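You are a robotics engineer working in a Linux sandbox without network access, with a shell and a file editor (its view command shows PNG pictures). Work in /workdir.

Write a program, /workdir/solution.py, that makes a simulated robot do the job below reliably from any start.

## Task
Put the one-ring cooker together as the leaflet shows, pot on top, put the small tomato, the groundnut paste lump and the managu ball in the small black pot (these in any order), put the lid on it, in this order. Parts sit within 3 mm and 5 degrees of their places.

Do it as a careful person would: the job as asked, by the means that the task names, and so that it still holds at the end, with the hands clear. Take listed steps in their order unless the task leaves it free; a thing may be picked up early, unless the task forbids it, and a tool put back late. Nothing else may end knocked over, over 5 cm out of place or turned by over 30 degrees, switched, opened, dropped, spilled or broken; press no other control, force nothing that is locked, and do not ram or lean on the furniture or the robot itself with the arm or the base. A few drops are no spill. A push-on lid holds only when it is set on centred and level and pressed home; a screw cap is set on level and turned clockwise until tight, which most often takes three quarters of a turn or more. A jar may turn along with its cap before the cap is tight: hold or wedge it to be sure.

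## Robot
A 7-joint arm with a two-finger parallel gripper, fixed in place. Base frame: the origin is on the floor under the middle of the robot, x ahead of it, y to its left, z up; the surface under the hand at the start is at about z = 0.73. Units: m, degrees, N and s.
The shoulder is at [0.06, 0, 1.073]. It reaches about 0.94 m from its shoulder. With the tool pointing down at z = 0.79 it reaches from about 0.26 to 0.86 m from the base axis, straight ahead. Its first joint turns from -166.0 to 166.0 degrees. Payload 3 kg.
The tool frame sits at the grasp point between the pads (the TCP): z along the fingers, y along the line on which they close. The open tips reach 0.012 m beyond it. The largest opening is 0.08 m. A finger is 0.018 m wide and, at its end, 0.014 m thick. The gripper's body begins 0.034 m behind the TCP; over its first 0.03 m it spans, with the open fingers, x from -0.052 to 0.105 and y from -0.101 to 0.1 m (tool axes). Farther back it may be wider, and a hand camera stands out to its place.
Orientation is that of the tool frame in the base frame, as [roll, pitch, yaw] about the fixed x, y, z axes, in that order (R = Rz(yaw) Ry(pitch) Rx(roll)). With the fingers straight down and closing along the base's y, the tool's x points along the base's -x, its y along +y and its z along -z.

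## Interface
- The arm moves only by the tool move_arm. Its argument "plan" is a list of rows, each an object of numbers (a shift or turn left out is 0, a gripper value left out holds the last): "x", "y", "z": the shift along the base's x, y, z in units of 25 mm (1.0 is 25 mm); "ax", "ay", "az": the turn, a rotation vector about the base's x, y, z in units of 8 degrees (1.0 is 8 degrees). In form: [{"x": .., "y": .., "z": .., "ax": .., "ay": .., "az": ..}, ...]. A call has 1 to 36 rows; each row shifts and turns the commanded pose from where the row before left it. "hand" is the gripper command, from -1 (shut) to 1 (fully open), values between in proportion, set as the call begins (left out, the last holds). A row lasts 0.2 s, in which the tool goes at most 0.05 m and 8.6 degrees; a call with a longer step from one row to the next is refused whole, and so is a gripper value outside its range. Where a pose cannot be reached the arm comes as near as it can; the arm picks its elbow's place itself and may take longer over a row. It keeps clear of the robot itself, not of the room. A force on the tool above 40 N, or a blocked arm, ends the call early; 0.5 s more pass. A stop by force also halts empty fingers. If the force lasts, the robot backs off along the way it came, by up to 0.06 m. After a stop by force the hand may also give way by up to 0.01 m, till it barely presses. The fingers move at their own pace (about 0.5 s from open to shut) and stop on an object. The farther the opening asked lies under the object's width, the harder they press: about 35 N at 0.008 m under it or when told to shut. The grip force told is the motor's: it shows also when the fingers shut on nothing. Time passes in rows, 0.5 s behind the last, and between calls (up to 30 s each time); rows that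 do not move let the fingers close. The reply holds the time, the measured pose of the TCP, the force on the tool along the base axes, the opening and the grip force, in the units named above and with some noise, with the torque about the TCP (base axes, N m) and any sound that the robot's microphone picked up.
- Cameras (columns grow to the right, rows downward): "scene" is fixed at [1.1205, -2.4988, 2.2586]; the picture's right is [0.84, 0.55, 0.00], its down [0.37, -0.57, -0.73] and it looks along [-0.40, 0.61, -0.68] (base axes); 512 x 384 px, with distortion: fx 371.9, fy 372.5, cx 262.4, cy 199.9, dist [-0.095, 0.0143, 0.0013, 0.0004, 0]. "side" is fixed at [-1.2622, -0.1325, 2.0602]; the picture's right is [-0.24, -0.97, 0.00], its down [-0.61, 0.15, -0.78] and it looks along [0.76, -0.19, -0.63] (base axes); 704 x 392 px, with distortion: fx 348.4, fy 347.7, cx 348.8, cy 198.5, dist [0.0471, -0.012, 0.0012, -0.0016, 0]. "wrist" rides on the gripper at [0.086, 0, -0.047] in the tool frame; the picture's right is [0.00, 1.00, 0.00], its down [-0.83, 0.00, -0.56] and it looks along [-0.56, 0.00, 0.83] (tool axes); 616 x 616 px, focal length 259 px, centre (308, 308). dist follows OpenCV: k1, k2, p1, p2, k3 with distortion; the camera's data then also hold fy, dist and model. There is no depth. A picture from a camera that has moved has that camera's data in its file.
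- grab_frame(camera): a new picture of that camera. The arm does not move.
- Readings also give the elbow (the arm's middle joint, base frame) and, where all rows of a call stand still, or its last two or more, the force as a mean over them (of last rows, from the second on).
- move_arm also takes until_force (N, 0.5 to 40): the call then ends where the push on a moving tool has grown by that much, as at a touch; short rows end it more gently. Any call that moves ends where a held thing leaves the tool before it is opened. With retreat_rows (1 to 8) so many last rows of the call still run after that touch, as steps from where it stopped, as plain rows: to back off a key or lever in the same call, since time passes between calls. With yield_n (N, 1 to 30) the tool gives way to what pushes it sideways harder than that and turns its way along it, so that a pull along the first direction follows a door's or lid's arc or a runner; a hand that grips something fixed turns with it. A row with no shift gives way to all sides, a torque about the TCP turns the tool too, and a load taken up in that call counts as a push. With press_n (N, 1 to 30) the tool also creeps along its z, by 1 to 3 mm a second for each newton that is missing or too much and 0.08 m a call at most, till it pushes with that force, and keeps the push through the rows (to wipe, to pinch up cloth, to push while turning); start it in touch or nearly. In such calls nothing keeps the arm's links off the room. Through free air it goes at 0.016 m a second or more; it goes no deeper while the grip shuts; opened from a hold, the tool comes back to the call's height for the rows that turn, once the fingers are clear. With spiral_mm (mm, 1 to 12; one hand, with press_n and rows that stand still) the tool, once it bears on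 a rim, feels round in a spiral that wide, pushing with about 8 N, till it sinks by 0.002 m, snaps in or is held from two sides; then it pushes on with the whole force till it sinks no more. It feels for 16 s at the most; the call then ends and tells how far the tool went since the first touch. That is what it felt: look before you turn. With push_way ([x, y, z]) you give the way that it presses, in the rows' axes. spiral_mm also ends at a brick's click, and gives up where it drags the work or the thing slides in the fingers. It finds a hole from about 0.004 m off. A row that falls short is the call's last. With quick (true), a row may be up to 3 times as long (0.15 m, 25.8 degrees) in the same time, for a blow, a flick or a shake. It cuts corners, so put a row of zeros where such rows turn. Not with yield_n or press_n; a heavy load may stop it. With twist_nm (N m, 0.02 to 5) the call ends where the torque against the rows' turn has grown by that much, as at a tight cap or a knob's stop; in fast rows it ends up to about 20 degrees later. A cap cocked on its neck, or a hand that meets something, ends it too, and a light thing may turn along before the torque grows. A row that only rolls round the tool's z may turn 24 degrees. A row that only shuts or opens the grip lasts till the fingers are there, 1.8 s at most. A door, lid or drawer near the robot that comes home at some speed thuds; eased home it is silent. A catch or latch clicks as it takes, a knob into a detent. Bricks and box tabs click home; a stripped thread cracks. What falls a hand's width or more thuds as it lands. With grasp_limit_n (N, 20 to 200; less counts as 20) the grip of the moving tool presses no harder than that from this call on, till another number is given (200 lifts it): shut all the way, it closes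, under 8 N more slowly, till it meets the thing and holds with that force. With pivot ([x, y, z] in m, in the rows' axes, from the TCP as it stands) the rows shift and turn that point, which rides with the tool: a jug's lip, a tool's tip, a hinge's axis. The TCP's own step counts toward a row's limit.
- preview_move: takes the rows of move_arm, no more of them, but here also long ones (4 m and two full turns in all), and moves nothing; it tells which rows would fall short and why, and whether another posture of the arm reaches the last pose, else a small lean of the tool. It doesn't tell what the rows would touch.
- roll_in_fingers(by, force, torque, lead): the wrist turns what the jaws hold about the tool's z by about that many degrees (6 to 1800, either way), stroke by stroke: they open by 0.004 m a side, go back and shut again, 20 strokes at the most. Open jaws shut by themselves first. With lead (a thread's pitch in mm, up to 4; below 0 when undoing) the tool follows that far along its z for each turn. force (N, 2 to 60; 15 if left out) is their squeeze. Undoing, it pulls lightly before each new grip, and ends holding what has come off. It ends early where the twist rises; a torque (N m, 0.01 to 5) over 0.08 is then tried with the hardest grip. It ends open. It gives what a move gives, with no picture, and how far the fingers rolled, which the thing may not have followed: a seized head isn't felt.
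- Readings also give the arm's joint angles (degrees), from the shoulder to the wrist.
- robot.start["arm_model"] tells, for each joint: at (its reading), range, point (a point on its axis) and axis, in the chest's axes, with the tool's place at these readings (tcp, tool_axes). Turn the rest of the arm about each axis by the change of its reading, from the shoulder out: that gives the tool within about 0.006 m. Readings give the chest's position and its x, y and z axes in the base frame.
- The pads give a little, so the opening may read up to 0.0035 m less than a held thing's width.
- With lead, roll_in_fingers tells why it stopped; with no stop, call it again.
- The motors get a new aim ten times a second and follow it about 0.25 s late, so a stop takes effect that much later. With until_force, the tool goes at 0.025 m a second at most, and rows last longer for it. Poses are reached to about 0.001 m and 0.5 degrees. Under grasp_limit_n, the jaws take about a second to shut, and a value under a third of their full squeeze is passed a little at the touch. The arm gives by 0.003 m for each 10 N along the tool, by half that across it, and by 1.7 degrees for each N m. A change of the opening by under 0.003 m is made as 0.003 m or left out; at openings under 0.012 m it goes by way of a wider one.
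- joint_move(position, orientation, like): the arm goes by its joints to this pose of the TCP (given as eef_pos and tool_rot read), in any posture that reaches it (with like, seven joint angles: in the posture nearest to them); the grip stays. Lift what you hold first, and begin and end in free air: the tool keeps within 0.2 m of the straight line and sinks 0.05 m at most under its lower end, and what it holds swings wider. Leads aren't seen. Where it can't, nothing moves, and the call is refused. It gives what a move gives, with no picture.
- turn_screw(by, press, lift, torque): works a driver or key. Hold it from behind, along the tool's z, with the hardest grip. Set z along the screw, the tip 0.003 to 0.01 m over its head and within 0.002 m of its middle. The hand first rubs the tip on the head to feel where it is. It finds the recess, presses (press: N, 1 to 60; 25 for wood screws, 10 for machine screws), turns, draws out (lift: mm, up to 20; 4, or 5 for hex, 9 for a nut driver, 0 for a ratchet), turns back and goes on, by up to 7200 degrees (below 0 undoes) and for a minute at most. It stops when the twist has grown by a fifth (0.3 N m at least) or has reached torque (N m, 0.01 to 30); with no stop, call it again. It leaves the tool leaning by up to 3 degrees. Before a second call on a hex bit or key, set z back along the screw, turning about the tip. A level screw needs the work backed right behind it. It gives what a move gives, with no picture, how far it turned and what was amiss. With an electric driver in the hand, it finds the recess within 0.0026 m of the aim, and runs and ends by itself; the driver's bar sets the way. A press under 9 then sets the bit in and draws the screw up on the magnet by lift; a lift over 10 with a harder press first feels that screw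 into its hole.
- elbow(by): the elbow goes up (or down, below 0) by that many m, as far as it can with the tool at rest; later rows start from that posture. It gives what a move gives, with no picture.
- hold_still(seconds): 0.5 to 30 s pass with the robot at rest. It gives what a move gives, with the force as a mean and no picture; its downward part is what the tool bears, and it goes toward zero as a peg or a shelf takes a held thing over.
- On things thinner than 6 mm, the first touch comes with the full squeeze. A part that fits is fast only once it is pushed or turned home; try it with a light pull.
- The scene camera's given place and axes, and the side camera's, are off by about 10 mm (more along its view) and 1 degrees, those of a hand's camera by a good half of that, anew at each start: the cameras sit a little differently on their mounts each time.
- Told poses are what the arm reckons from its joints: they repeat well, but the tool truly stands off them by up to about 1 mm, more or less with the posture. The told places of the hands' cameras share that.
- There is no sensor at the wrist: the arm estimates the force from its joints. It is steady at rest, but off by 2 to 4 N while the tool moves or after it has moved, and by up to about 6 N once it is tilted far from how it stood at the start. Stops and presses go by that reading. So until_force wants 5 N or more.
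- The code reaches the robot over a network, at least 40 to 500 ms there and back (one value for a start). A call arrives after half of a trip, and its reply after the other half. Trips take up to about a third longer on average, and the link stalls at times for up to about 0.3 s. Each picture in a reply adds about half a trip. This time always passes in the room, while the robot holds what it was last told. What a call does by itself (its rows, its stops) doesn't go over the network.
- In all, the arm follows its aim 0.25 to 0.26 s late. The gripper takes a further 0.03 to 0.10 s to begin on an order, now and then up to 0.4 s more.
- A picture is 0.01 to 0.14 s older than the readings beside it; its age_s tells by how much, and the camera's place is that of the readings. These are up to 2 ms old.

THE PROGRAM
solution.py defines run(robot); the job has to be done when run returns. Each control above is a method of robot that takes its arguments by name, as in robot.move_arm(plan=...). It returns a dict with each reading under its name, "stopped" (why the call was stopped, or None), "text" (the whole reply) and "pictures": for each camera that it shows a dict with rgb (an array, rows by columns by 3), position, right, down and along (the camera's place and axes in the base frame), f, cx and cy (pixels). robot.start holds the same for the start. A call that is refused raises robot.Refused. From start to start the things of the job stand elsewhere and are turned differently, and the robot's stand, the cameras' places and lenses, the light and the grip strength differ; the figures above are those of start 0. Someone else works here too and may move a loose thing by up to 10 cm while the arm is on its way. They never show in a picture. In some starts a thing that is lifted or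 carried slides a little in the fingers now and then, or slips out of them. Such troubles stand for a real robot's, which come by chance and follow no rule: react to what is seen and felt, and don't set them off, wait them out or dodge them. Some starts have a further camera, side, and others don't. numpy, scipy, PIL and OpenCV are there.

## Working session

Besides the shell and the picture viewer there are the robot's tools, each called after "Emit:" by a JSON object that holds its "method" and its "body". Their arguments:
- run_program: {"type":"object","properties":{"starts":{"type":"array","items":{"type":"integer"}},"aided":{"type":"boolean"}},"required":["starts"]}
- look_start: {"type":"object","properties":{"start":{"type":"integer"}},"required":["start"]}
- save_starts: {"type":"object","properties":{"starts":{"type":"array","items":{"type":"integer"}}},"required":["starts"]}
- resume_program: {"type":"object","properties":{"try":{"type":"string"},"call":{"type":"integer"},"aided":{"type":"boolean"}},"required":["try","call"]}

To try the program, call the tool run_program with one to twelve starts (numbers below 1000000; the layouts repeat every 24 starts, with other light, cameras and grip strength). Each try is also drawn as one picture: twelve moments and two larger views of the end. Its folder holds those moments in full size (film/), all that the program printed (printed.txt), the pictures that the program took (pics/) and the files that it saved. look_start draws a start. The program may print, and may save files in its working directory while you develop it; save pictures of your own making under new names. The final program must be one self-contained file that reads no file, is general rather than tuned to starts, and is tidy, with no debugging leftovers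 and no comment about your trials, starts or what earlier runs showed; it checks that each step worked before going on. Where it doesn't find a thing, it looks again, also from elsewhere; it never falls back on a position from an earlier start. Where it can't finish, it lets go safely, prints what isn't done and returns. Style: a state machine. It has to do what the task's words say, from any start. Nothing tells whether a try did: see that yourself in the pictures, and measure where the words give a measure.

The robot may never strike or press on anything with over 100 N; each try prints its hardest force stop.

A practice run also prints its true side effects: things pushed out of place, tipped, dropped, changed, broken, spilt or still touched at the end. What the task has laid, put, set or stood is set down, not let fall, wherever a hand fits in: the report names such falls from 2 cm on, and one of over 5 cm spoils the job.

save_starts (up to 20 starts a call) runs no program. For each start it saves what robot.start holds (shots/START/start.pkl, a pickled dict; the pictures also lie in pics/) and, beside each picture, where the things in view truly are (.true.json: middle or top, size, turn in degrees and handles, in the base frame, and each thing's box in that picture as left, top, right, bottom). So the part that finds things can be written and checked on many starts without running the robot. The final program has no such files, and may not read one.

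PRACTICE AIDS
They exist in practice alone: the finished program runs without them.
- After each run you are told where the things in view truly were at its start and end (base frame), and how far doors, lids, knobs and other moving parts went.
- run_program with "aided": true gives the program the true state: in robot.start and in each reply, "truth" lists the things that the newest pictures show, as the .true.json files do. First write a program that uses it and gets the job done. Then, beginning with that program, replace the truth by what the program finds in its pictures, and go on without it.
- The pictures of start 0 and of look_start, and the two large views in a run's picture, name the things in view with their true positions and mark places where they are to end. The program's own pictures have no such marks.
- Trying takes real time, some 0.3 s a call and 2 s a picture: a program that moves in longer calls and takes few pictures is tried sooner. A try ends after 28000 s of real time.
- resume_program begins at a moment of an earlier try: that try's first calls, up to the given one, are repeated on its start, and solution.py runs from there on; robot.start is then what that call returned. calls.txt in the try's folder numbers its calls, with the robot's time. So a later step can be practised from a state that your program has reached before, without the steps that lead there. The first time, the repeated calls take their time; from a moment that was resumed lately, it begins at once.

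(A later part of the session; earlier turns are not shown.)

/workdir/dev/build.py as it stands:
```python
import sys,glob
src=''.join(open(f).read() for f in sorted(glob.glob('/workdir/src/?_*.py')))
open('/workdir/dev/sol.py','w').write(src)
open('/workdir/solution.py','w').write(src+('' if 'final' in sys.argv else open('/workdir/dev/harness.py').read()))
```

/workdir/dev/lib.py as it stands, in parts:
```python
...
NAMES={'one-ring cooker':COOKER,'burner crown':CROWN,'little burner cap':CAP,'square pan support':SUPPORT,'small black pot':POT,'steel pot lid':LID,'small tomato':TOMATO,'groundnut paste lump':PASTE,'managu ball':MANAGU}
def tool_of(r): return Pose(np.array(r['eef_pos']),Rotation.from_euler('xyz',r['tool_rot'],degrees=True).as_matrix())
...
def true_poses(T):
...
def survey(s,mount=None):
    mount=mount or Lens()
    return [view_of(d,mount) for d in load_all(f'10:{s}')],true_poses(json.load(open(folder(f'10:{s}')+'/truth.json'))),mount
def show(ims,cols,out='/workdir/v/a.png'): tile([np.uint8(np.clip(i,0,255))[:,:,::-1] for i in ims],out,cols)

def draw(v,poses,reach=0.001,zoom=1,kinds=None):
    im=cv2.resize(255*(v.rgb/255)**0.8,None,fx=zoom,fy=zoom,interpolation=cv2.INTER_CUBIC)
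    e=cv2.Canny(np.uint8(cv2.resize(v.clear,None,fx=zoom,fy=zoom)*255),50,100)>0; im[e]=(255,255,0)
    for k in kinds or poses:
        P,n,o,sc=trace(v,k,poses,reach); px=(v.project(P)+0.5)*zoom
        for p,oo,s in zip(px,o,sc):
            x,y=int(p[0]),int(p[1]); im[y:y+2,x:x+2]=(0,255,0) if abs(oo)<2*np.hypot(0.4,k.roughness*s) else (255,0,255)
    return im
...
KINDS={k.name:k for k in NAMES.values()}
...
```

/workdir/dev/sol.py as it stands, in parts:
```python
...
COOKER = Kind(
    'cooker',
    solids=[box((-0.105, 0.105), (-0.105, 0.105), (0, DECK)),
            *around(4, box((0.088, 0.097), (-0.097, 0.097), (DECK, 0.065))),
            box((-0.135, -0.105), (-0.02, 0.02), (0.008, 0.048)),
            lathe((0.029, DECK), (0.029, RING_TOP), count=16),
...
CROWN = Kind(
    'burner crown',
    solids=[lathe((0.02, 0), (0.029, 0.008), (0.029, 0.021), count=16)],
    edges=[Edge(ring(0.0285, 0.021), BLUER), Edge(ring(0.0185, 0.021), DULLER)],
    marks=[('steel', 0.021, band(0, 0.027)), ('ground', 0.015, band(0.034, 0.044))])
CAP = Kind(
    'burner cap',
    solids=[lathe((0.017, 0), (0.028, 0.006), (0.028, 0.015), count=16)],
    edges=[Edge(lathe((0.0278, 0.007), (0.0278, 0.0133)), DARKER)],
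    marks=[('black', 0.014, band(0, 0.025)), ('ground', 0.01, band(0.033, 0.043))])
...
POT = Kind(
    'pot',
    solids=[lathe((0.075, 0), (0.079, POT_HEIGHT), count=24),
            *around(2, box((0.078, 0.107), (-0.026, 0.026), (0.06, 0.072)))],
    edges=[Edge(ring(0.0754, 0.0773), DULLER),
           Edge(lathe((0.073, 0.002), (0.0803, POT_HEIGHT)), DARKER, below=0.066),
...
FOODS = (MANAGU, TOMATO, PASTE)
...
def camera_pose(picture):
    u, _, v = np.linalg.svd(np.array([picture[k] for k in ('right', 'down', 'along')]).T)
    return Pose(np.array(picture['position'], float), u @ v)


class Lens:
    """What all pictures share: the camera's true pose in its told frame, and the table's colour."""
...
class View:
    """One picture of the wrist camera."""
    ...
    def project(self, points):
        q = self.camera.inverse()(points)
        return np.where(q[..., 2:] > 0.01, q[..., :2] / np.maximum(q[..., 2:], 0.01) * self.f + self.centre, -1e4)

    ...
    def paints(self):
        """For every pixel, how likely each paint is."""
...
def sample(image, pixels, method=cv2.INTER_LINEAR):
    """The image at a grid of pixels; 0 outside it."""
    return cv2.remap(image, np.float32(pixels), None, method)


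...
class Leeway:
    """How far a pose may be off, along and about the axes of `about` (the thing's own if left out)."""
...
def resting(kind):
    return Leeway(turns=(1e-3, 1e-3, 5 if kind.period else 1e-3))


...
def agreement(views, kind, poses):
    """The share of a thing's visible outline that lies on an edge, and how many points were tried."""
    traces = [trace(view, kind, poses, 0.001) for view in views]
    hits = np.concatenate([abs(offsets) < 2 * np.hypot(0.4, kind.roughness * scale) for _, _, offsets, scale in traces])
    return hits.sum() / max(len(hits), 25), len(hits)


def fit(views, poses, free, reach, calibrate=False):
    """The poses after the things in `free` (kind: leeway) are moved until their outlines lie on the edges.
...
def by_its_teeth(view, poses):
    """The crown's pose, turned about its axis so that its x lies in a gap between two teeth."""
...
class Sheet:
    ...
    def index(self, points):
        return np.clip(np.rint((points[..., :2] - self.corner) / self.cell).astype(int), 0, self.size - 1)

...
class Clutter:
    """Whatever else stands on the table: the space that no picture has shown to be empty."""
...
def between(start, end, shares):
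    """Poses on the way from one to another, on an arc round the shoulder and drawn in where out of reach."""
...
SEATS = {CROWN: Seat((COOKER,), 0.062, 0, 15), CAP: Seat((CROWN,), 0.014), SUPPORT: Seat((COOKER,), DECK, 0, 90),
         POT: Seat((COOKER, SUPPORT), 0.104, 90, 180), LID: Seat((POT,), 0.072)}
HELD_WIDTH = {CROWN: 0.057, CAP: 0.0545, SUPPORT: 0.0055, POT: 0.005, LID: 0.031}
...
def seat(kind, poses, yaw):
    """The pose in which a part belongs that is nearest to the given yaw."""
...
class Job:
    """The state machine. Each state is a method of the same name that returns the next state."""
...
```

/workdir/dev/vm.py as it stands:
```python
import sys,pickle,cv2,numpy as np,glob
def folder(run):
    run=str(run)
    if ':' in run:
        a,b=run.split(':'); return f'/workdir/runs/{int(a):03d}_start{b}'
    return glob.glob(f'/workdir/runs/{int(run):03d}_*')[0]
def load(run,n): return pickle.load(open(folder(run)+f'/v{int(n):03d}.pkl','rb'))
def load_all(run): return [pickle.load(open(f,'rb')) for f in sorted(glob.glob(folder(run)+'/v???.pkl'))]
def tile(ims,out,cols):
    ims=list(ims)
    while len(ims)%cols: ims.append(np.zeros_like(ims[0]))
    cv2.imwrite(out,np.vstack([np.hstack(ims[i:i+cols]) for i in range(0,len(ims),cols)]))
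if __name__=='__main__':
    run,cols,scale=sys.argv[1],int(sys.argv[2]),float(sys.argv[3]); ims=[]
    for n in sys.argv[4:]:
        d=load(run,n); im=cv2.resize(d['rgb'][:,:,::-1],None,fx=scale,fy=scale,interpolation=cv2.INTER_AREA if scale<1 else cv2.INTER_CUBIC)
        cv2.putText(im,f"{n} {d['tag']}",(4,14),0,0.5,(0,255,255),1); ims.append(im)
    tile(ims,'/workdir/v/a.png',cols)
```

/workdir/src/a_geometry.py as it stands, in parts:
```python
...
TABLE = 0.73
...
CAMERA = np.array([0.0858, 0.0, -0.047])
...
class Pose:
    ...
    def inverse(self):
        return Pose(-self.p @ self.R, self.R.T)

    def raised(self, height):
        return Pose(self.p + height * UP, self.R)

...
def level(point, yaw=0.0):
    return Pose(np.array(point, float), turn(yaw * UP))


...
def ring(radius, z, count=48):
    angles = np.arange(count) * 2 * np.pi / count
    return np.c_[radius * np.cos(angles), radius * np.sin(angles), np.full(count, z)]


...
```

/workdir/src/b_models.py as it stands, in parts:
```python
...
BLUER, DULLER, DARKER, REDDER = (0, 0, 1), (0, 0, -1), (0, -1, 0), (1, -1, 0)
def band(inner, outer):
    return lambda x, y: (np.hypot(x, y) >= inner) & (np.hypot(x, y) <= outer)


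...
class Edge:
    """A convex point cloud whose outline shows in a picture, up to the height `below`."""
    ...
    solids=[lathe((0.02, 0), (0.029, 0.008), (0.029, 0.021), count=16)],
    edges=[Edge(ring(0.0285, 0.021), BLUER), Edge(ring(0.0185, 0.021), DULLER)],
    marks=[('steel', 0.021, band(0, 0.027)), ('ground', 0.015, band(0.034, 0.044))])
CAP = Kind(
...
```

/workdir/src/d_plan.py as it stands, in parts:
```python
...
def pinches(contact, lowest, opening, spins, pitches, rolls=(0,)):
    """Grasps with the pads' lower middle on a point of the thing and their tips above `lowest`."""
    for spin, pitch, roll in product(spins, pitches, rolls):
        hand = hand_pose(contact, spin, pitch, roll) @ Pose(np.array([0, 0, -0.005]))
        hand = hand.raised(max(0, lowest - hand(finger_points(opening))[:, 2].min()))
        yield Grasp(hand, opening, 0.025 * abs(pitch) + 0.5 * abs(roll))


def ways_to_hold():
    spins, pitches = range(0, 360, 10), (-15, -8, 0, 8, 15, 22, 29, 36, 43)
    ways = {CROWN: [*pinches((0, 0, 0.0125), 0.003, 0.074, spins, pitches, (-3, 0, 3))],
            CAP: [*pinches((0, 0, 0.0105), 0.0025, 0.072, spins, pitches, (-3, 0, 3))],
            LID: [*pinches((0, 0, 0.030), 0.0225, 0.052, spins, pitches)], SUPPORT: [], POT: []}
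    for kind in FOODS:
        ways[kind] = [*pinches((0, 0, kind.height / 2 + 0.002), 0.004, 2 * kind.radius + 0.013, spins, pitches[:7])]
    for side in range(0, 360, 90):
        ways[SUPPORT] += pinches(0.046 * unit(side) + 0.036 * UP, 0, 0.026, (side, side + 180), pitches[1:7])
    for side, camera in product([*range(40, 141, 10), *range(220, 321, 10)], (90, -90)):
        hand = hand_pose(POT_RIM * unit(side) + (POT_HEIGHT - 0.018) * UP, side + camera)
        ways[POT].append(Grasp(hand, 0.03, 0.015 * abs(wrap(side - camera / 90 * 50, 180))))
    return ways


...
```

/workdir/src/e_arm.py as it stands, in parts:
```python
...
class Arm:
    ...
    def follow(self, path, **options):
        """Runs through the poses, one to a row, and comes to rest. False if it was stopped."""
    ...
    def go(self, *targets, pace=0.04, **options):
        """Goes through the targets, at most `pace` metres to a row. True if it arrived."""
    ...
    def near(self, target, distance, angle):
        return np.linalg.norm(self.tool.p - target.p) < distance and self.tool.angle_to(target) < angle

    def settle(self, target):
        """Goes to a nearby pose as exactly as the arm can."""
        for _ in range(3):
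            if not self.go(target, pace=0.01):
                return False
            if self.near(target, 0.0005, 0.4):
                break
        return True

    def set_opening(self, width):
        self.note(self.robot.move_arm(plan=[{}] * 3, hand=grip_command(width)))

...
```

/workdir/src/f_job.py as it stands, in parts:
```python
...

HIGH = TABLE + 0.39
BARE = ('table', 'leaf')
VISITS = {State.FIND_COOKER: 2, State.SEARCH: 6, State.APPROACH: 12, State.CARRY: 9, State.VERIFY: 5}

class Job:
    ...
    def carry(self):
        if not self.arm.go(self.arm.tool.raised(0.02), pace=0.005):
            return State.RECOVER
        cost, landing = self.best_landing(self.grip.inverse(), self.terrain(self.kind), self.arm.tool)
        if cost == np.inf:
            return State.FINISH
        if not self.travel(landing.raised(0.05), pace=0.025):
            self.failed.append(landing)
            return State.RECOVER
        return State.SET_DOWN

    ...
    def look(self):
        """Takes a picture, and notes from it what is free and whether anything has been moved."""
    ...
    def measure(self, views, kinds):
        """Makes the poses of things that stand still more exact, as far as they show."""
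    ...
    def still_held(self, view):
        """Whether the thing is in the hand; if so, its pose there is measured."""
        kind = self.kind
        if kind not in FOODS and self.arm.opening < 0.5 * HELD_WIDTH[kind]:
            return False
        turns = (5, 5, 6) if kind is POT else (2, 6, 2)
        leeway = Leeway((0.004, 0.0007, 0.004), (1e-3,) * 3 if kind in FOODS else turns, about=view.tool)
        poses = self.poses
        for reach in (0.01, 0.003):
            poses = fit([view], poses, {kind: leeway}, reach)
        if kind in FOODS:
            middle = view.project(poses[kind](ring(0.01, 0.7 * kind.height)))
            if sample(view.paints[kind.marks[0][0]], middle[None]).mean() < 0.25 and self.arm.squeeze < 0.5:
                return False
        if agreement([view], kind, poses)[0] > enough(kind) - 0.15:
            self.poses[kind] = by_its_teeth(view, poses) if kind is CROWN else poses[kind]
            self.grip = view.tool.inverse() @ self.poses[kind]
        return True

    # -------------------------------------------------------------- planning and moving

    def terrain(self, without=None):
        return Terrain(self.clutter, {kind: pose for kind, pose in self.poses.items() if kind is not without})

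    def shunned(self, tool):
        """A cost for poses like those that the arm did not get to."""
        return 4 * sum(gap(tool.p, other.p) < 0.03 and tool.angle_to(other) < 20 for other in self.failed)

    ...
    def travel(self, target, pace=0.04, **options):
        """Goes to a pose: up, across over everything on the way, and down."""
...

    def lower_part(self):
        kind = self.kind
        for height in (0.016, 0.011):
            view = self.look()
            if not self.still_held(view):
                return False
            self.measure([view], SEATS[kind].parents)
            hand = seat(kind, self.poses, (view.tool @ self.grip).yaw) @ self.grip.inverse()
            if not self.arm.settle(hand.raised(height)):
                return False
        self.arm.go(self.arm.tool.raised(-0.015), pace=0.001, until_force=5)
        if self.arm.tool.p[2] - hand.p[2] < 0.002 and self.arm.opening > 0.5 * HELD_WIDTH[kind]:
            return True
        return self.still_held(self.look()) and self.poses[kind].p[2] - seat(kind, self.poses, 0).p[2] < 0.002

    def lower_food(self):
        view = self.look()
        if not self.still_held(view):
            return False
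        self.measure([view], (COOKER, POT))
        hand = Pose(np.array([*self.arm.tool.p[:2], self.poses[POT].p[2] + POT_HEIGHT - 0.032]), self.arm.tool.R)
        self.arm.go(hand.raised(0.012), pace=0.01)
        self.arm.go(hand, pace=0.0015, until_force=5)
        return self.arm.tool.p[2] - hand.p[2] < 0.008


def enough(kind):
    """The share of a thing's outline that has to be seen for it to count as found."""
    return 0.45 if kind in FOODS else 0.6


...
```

```bash
cd /workdir/dev; ls ../runs/013_start75 ../runs/013_start75/pics | head -30; cat ../runs/013_start75/pics/030_wrist.json | head -c 600; cat >> lib.py <<'EOF'

class Run:
    """Replay of a saved try."""
    def __init__(s,name):
        s.dir=folder(name); s.rec=pickle.load(open(s.dir+'/rec.pkl','rb'))
        mp,mR,table,s.bias,P,s.bits,s.seen,s.centre=pickle.load(open(s.dir+'/survey.pkl','rb'))
        s.lens=Lens(); s.lens.mount=Pose(mp,mR); s.lens.table=table; s.lens.calibrated=True
        s.poses={KINDS[k]:Pose(*v) for k,v in P.items()}
        d=s.rec[0][1]; s.mount=Pose(CAMERA,tool_of(d).R.T@camera_pose(d['pictures']['wrist']).R)
        s.pics=[i for i,(n,d) in enumerate(s.rec) if n=='grab_frame']
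    def reading(s,n): return next(d for _,d in s.rec[n::-1] if 'eef_pos' in d)
    def view(s,n):
        p=dict(s.rec[n][1]['pictures']['wrist']); p['rgb']=cv2.imread(f'{s.dir}/pics/{n:03d}_wrist.png')[:,:,::-1]
        return View(p,camera_pose(p)@s.mount.inverse(),s.reading(n)['opening'],s.lens)
    def truth(s,n): return {NAMES[t['name']]:t for t in s.rec[n][1].get('truth') or [] if t['name'] in NAMES and 'centre' in t}
    def true(s,n):
        o={}
        for k,t in s.truth(n).items():
            o[k]=level(np.array(t['centre'])-[0,0,k.height/2],t['yaw'])
        o.update({k:p for k,p in true_poses(s.rec[n][1]['truth']).items() if k is COOKER})
        return o
    def job(s):
        class Fake: Refused=RuntimeError; start=s.rec[0][1]
        j=Job(Fake()); j.lens=s.lens; j.poses=dict(s.poses); j.clutter=Clutter(s.centre)
        j.clutter.filled=np.unpackbits(s.bits)[:j.clutter.filled.size].reshape(j.clutter.filled.shape)>0; j.clutter.seen=s.seen
        return j
def crop(v,poses,k,zoom=3,half=100,reach=0.001,kinds=None,plain=False):
    im=draw(v,poses,reach,zoom,kinds or [k]) if not plain else cv2.resize(255*(v.rgb/255)**0.8,None,fx=zoom,fy=zoom,interpolation=cv2.INTER_CUBIC)
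    c=np.clip(v.project(poses[k]([0,0,k.height/2])),half,616-half).astype(int)
    return im[(c[1]-half)*zoom:(c[1]+half)*zoom,(c[0]-half)*zoom:(c[0]+half)*zoom]
EOF
python3 - <<'EOF'
from lib import *
r=Run('13:75'); ims=[]
for n,k in ((22,CROWN),(24,CROWN),(30,CROWN),(32,CROWN),(40,CROWN),(54,CAP),(58,CAP),(63,CAP)):
    v=r.view(n); P=r.true(n); ims.append(crop(v,P,k,2,115))
show(ims,4)
EOF
```

```text
../runs/013_start75:
calls.txt
film
film.png
log.txt
pics
printed.txt
rec.pkl
solution.py
survey.pkl

../runs/013_start75/pics:
000_scene.json
000_scene.png
000_side.json
000_side.png
000_wrist.json
000_wrist.png
003_wrist.json
003_wrist.png
006_wrist.json
006_wrist.png
008_wrist.json
008_wrist.png
011_wrist.json
011_wrist.png
014_wrist.json
014_wrist.png
016_wrist.json
016_wrist.png
{"position": [0.8786, 0.2247, 0.8628], "right": [-0.5001, -0.866, 0.0037], "down": [-0.8456, 0.4893, 0.2135], "along": [-0.1866, 0.1036, -0.977], "f": 259.4, "cx": 308.0, "cy": 308.0, "age_s": 0.023}[ WARN:0@0.254] global loadsave.cpp:275 findDecoder imread_('/workdir/runs/013_start75/pics/022_wrist.png'): can't open/read file: check file path/integrity
Traceback (most recent call last):
  File "<stdin>", line 4, in <module>
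  File "/workdir/dev/lib.py", line 56, in view
    p=dict(s.rec[n][1]['pictures']['wrist']); p['rgb']=cv2.imread(f'{s.dir}/pics/{n:03d}_wrist.png')[:,:,::-1]
                                                       ~~~~~~~~~~~~~~~~~~~~~~~~~~~~~~~~~~~~~~~~~~~~~^^^^^^^^^^
TypeError: 'NoneType' object is not subscriptable
```

View /workdir/v/a.png

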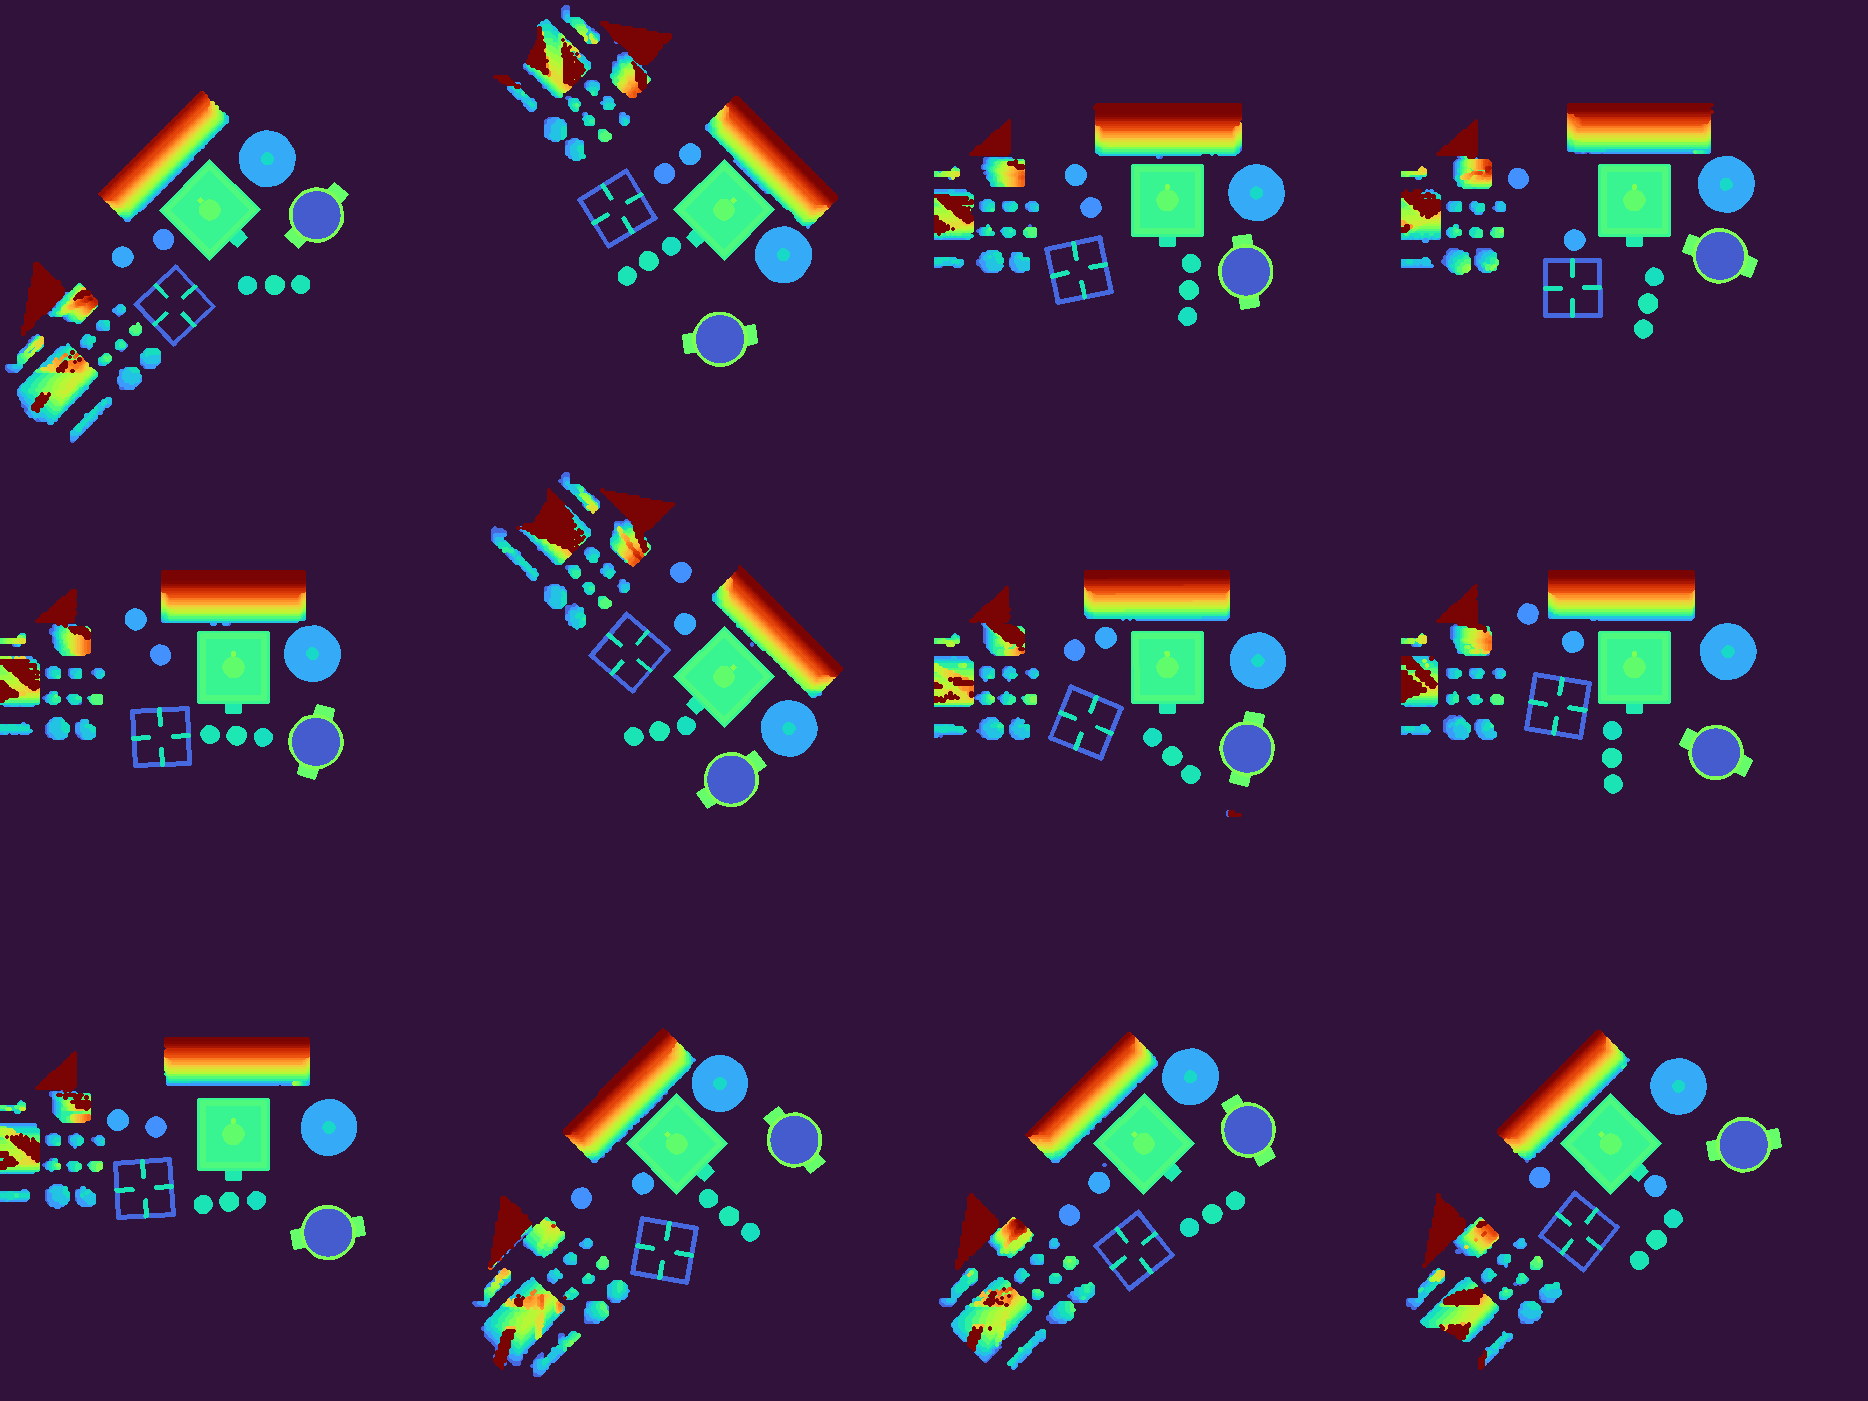

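```bash
cd /workdir/dev; ls ../runs/013_start75/pics | grep wrist.png | tr '\n' ' '; python3 - <<'EOF'
import re
s=open('lib.py').read()
s=s.replace("p['rgb']=cv2.imread(f'{s.dir}/pics/{n:03d}_wrist.png')[:,:,::-1]","p['rgb']=cv2.imread(sorted(glob.glob(s.dir+'/pics/*_wrist.png'))[1+s.pics.index(n)])[:,:,::-1]")
open('lib.py','w').write(s)
EOF
python3 - <<'EOF'
from lib import *
r=Run('13:75'); ims=[]; print(r.pics)
for n,k in ((22,CROWN),(24,CROWN),(30,CROWN),(32,CROWN),(40,CROWN),(54,CAP),(58,CAP),(63,CAP)):
    v=r.view(n); P=r.true(n); ims.append(crop(v,P,k,2,115))
show(ims,4)
EOF
```

```text
000_wrist.png 003_wrist.png 006_wrist.png 008_wrist.png 011_wrist.png 014_wrist.png 016_wrist.png 019_wrist.png 021_wrist.png 024_wrist.png 028_wrist.png 030_wrist.png 038_wrist.png 040_wrist.png 051_wrist.png 053_wrist.png 056_wrist.png 058_wrist.png 068_wrist.png 073_wrist.png 079_wrist.png 081_wrist.png 085_wrist.png 089_wrist.png 095_wrist.png 098_wrist.png [3, 5, 7, 9, 11, 13, 15, 17, 19, 22, 24, 30, 32, 40, 42, 44, 46, 54, 58, 63, 65, 68, 72, 77, 79]
```

View /workdir/v/a.png

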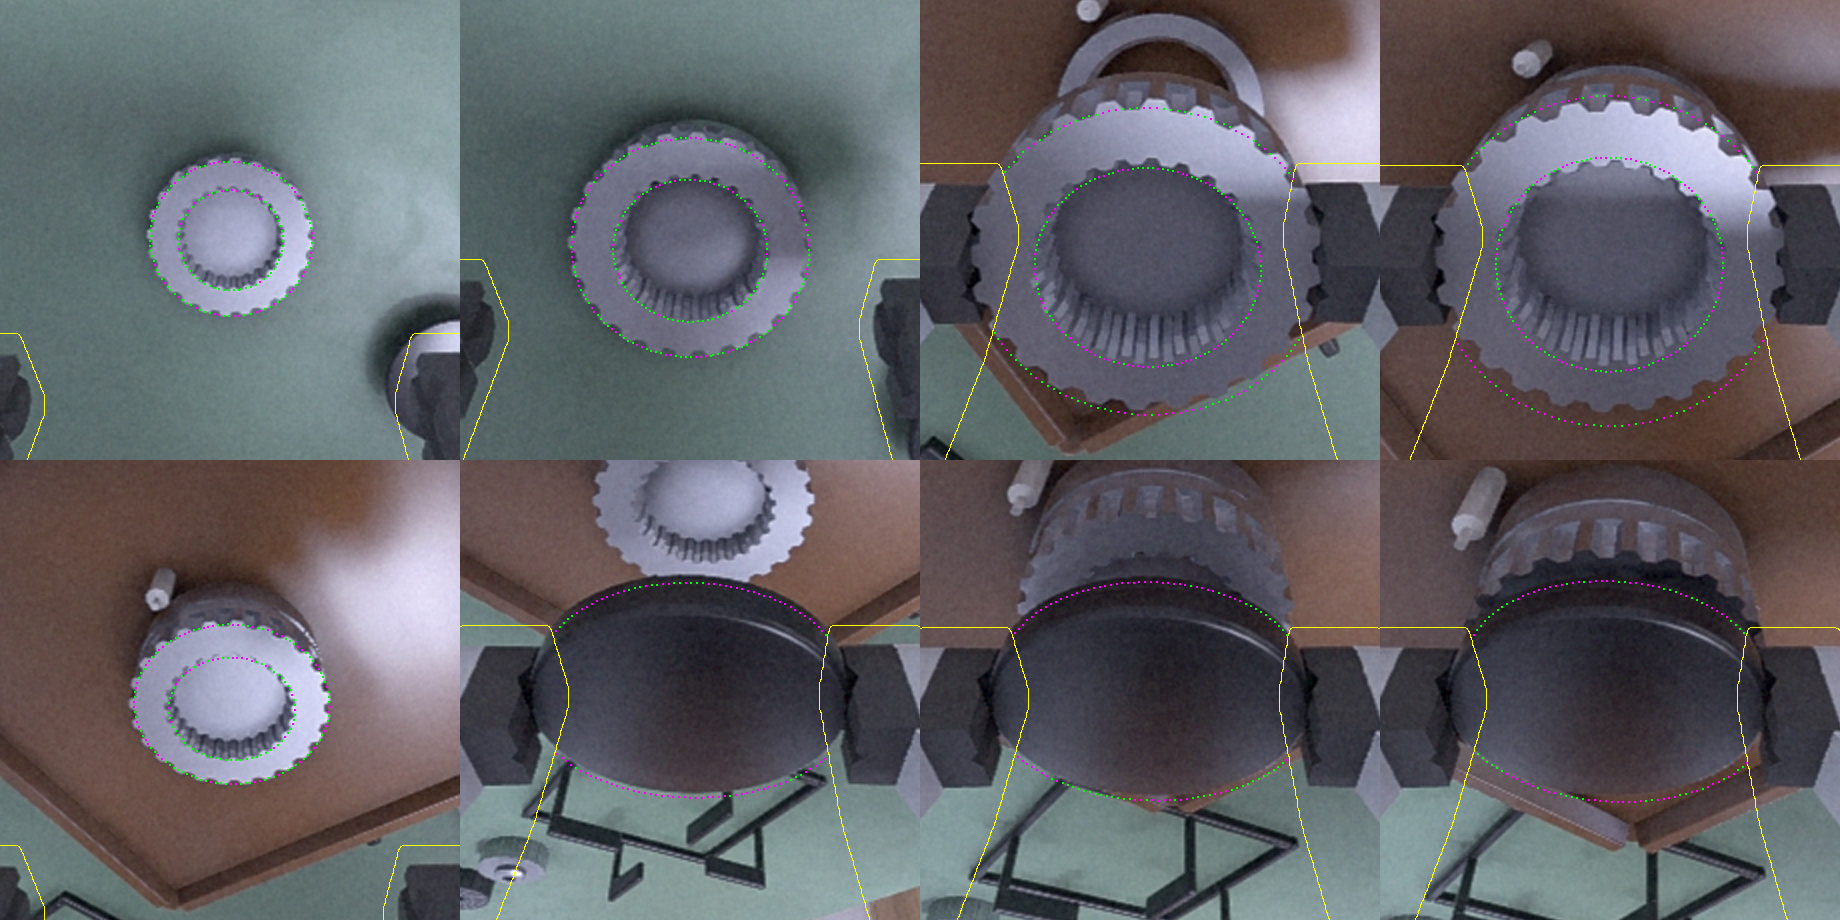

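```bash
cd /workdir/dev; python3 - <<'EOF'
from lib import *
r=Run('13:75'); ims=[]
for n in (22,24,40,42):
    v=r.view(n); P=r.true(n); P={CROWN:Pose(P[CROWN].p+r.bias-[0,0,-0.0005],P[CROWN].R)}
    a=np.radians(np.arange(0,360,0.25)); rad=np.arange(0.014,0.033,0.0001)
    pts=np.stack([np.outer(rad,np.cos(a)),np.outer(rad,np.sin(a)),np.full((len(rad),len(a)),0.021)],-1)
    im=sample(v.rgb,v.project(P[CROWN](pts)),cv2.INTER_CUBIC)*1.3
    for x in (0.0175,0.02,0.0265,0.029): im[int(round((x-0.014)/0.0001)),::4]=(255,0,0)
    ims.append(im)
show(ims,1)
EOF
```

```text
(no output)
```

View /workdir/v/a.png

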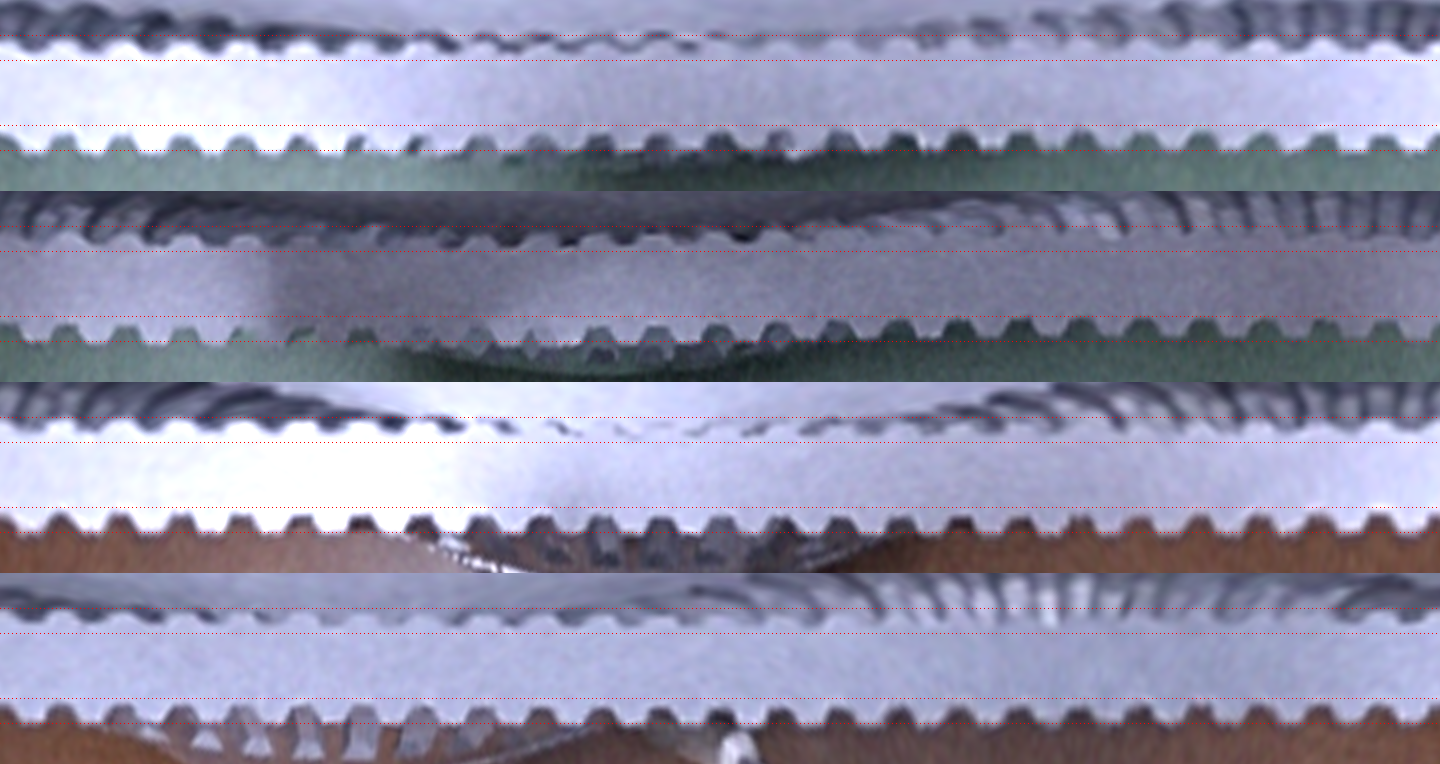

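```bash
cd /workdir; python3 - <<'EOF'
p='/workdir/src/b_models.py'; s=open(p).read()
s=s.replace("edges=[Edge(ring(0.0285, 0.021), BLUER)","edges=[Edge(ring(0.0283, 0.021), BLUER)")
s=s.replace("('ground', 0.015, band(0.034, 0.044))])","('ground', 0.015, band(0.034, 0.044))], roughness=0.0009)")
open(p,'w').write(s)
p='/workdir/src/d_plan.py'; s=open(p).read()
s=s.replace("pinches((0, 0, 0.0105), 0.0025, 0.072","pinches((0, 0, 0.0105), 0.005, 0.072")
open(p,'w').write(s)
EOF
cd dev; python3 - <<'EOF'
from lib import *
r=Run('13:75')
def err(p,t): return np.round((p.p-t.p-r.bias)*1000,1),round(p.tilt,1)
for n in (22,24,40,42):
    v=r.view(n); T=r.true(n); P=dict(T); P[CROWN]=Pose(T[CROWN].p+[.002,-.002,.0005])
    Q=fit([v],P,{CROWN:resting(CROWN)},0.006); print(n,err(Q[CROWN],T[CROWN]),agreement([v],CROWN,Q))
for n,k,g in ((30,CROWN,27),(32,CROWN,27),(54,CAP,51),(58,CAP,51),(63,CAP,51),(65,CAP,51),(68,CAP,51),(72,CAP,51),(77,CAP,51),(79,CAP,51)):
    v=r.view(n); T=r.true(n); P=dict(T); t=tool_of(r.reading(g)); t.p+=r.bias
    P[k]=v.tool@t.inverse()@r.poses[k]; o=[n,err(P[k],T[k])]
    for lw,re in ((Leeway((.0012,.0005,.001),(.3,.5,1),v.tool),(.002,)),(Leeway((.004,.001,.005),(1,6,2),v.tool),(.006,))):
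        Q=P
        for x in re: Q=fit([v],Q,{k:lw},x)
        o+=['|',err(Q[k],T[k]),'%.2f/%d'%agreement([v],k,Q)]
    print(*o)
EOF
```

```text
22 (array([ 0.1, -0.4,  0.3]), np.float64(0.0)) (np.float64(1.0), 164)
24 (array([-0.5, -1.2,  0.3]), np.float64(0.0)) (np.float64(0.9663865546218487), 238)
40 (array([0.5, 0. , 0.3]), np.float64(0.0)) (np.float64(1.0), 185)
42 (array([-0.2, -0. ,  0.3]), np.float64(0.0)) (np.float64(0.9783783783783784), 185)
30 (array([-0.4,  0.1, -0.8]), np.float64(0.2)) | (array([-0.3,  0.2, -1.2]), np.float64(0.2)) 0.92/235 | (array([-1.3,  0.8, -2.7]), np.float64(0.4)) 0.92/235
32 (array([ 0.1, -0.9, -0.8]), np.float64(6.0)) | (array([ 0.6, -1.1, -1.3]), np.float64(6.0)) 0.91/235 | (array([-0.3, -0.3, -2.6]), np.float64(5.4)) 0.92/236
54 (array([-0.2, -1.2, -1.3]), np.float64(0.1)) | (array([ 0. , -0.8, -0.6]), np.float64(0.2)) 0.98/104 | (array([-0.2, -0.3, -0.9]), np.float64(0.5)) 0.99/105
58 (array([-0.3, -0.9, -1.3]), np.float64(0.7)) | (array([-0.1, -0.5, -0.8]), np.float64(0.5)) 0.91/104 | (array([-0.1, -0.9,  0.2]), np.float64(0.8)) 0.85/103
63 (array([ 0.2, -0.6, -1.3]), np.float64(1.7)) | (array([ 0.4, -0.4, -0.7]), np.float64(1.7)) 0.76/104 | (array([ 1.8, -1.7, -0.7]), np.float64(2.6)) 0.82/106
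65 (array([ 0.1, -0.6, -0.5]), np.float64(1.8)) | (array([ 0.3, -0.2,  0.2]), np.float64(1.7)) 0.98/104 | (array([-0.1,  0.4, -0.2]), np.float64(1.6)) 0.97/105
68 (array([ 0.4, -0.6, -0.7]), np.float64(0.6)) | (array([ 0.6, -0.2, -0. ]), np.float64(0.4)) 1.00/104 | (array([ 0.4,  0.2, -0.4]), np.float64(0.3)) 0.97/105
72 (array([-0.5, -0.4, -0.3]), np.float64(0.8)) | (array([-0.3,  0.1,  0.2]), np.float64(0.6)) 0.92/104 | (array([-0.2, -0.5,  1.4]), np.float64(0.8)) 0.84/103
77 (array([-0.1, -1.1, -1.2]), np.float64(1.9)) | (array([ 0.1, -0.9, -0.7]), np.float64(1.9)) 0.75/104 | (array([ 2.2, -2.7, -0.2]), np.float64(2.0)) 0.76/105
79 (array([-0.5, -0.9, -1. ]), np.float64(1.9)) | (array([-0.3, -0.5, -0.4]), np.float64(1.9)) 0.98/104 | (array([-0.5, -0. , -0.7]), np.float64(1.8)) 0.97/105
```

```bash
cd /workdir; python3 - <<'EOF'
p='/workdir/src/f_job.py'; s=open(p).read()
a=s.index("        turns = (5, 5, 6) if kind is POT"); b=s.index("    # -------------------------------------------------------------- planning and moving")
s=s[:a]+'''        twist = 1e-3 if kind in FOODS else 1
        steady = Leeway((0.0012, 0.0005, 0.001), np.array([0.3, 0.5, 1]) * twist, view.tool)
        slid = Leeway((0.004, 0.001, 0.005), np.array([5 if kind is POT else 1, 6, 5]) * twist, view.tool)
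        fits = [fit([view], self.poses, {kind: steady}, 0.002),
                fit([view], fit([view], self.poses, {kind: slid}, 0.006 + 0.08 * kind.radius), {kind: slid}, 0.003)]
        shares = [agreement([view], kind, poses)[0] for poses in fits]
        poses = fits[int(shares[1] > shares[0] + 0.12)]
        if kind in FOODS:
            middle = view.project(poses[kind](ring(0.01, 0.7 * kind.height)))
            if sample(view.paints[kind.marks[0][0]], middle[None]).mean() < 0.25 and self.arm.squeeze < 0.5:
                return False
        if max(shares) > enough(kind) - 0.15:
            self.poses[kind] = by_its_teeth(view, poses) if kind is CROWN else poses[kind]
            self.grip = view.tool.inverse() @ self.poses[kind]
        return True

'''+s[b:]
a=s.index("    def lower_part(self):"); b=s.index("    def lower_food(self):")
s=s[:a]+'''    def lower_part(self):
        """True if the part has come to bear at the height of its seat."""
        kind = self.kind
        for _ in range(3):
            view = self.look()
            if not self.still_held(view):
                return False
            self.measure([view], SEATS[kind].parents)
            hand = seat(kind, self.poses, (view.tool @ self.grip).yaw) @ self.grip.inverse()
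            if self.arm.near(hand.raised(HOVER), 0.005, 2) or not self.arm.go(hand.raised(HOVER), pace=0.01):
                break
        if not (self.arm.go(hand.raised(0.012), pace=0.008) and self.arm.settle(hand.raised(0.012))):
            return False
        self.arm.go(self.arm.tool.raised(-0.02), pace=0.001, until_force=5)
        return bool(self.arm.stopped) and self.arm.tool.p[2] - hand.p[2] < 0.004 and self.arm.opening > 0.5 * HELD_WIDTH[kind]

'''+s[b:]
s=s.replace("self.travel(landing.raised(0.05), pace=0.025)","self.travel(landing.raised(HOVER), pace=0.025)")
s=s.replace("HIGH = TABLE + 0.39\n","HIGH = TABLE + 0.39\nHOVER = 0.05\n")
open(p,'w').write(s)
p='/workdir/src/e_arm.py'; s=open(p).read()
a=s.index("    def settle(self"); b=s.index("    def set_opening")
s=s[:a]+'''    def settle(self, target):
        """Takes out what is left of the way to a pose; the joints stick, so whole corrections overshoot."""
        for _ in range(4):
            if self.near(target, 0.0007, 0.6):
                break
            if not self.follow(between(self.tool, target, [0.7])):
                return False
        return self.near(target, 0.002, 1.5)

'''+s[b:]
open(p,'w').write(s)
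EOF
python3 dev/build.py
```

```text
(no output)
```

Emit:
{"method": "run_program", "body": {"starts": [75], "aided": true}}

```text
start 75: the program ran to its end; ended at 235 s after 118 calls; force stops 0; side effects: none; picture: runs/014_start75/film.png
truly, at the start (base frame, m): burner crown middle [0.825, 0.255, 0.74], turned 168.0 degrees; little burner cap middle [0.728, 0.209, 0.737], turned -28.0 degrees; square pan support middle [0.539, 0.245, 0.753], turned 12.0 degrees; small black pot middle [0.536, -0.255, 0.769], turned -173.0 degrees; small tomato middle [0.56, -0.091, 0.757], turned -73.0 degrees; groundnut paste lump middle [0.4, -0.082, 0.755], turned 177.0 degrees; managu ball middle [0.481, -0.086, 0.758], turned 177.0 degrees; steel pot lid middle [0.771, -0.287, 0.75], turned -91.0 degrees; upper burr middle [0.565, 0.415, 0.74], turned -90.0 degrees; crank grip middle [0.655, 0.39, 0.758], turned -90.0 degrees; lower burr middle [0.565, 0.505, 0.737], turned -90.0 degrees; prep board middle [0.48, -0.087, 0.734], turned 177.0 degrees; spacer collar middle [0.655, 0.455, 0.745], turned -90.0 degrees
truly, at the end (base frame, m): burner crown middle [0.832, 0.173, 0.74], turned 171.0 degrees; little burner cap middle [0.728, 0.209, 0.737], turned -28.0 degrees; square pan support middle [0.539, 0.245, 0.753], turned 12.0 degrees; small black pot middle [0.536, -0.255, 0.769], turned -173.0 degrees; small tomato middle [0.56, -0.091, 0.757], turned -73.0 degrees; groundnut paste lump middle [0.4, -0.082, 0.755], turned 177.0 degrees; managu ball middle [0.481, -0.086, 0.758], turned 177.0 degrees; steel pot lid middle [0.771, -0.287, 0.75], turned -91.0 degrees; prep board middle [0.48, -0.087, 0.734], turned 177.0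 degrees
done 0 calls 118 {'APPROACH:burner crown': 2, 'SEARCH:burner crown': 1, 'CARRY:burner crown': 10, 'RECOVER:burner crown': 9}
```

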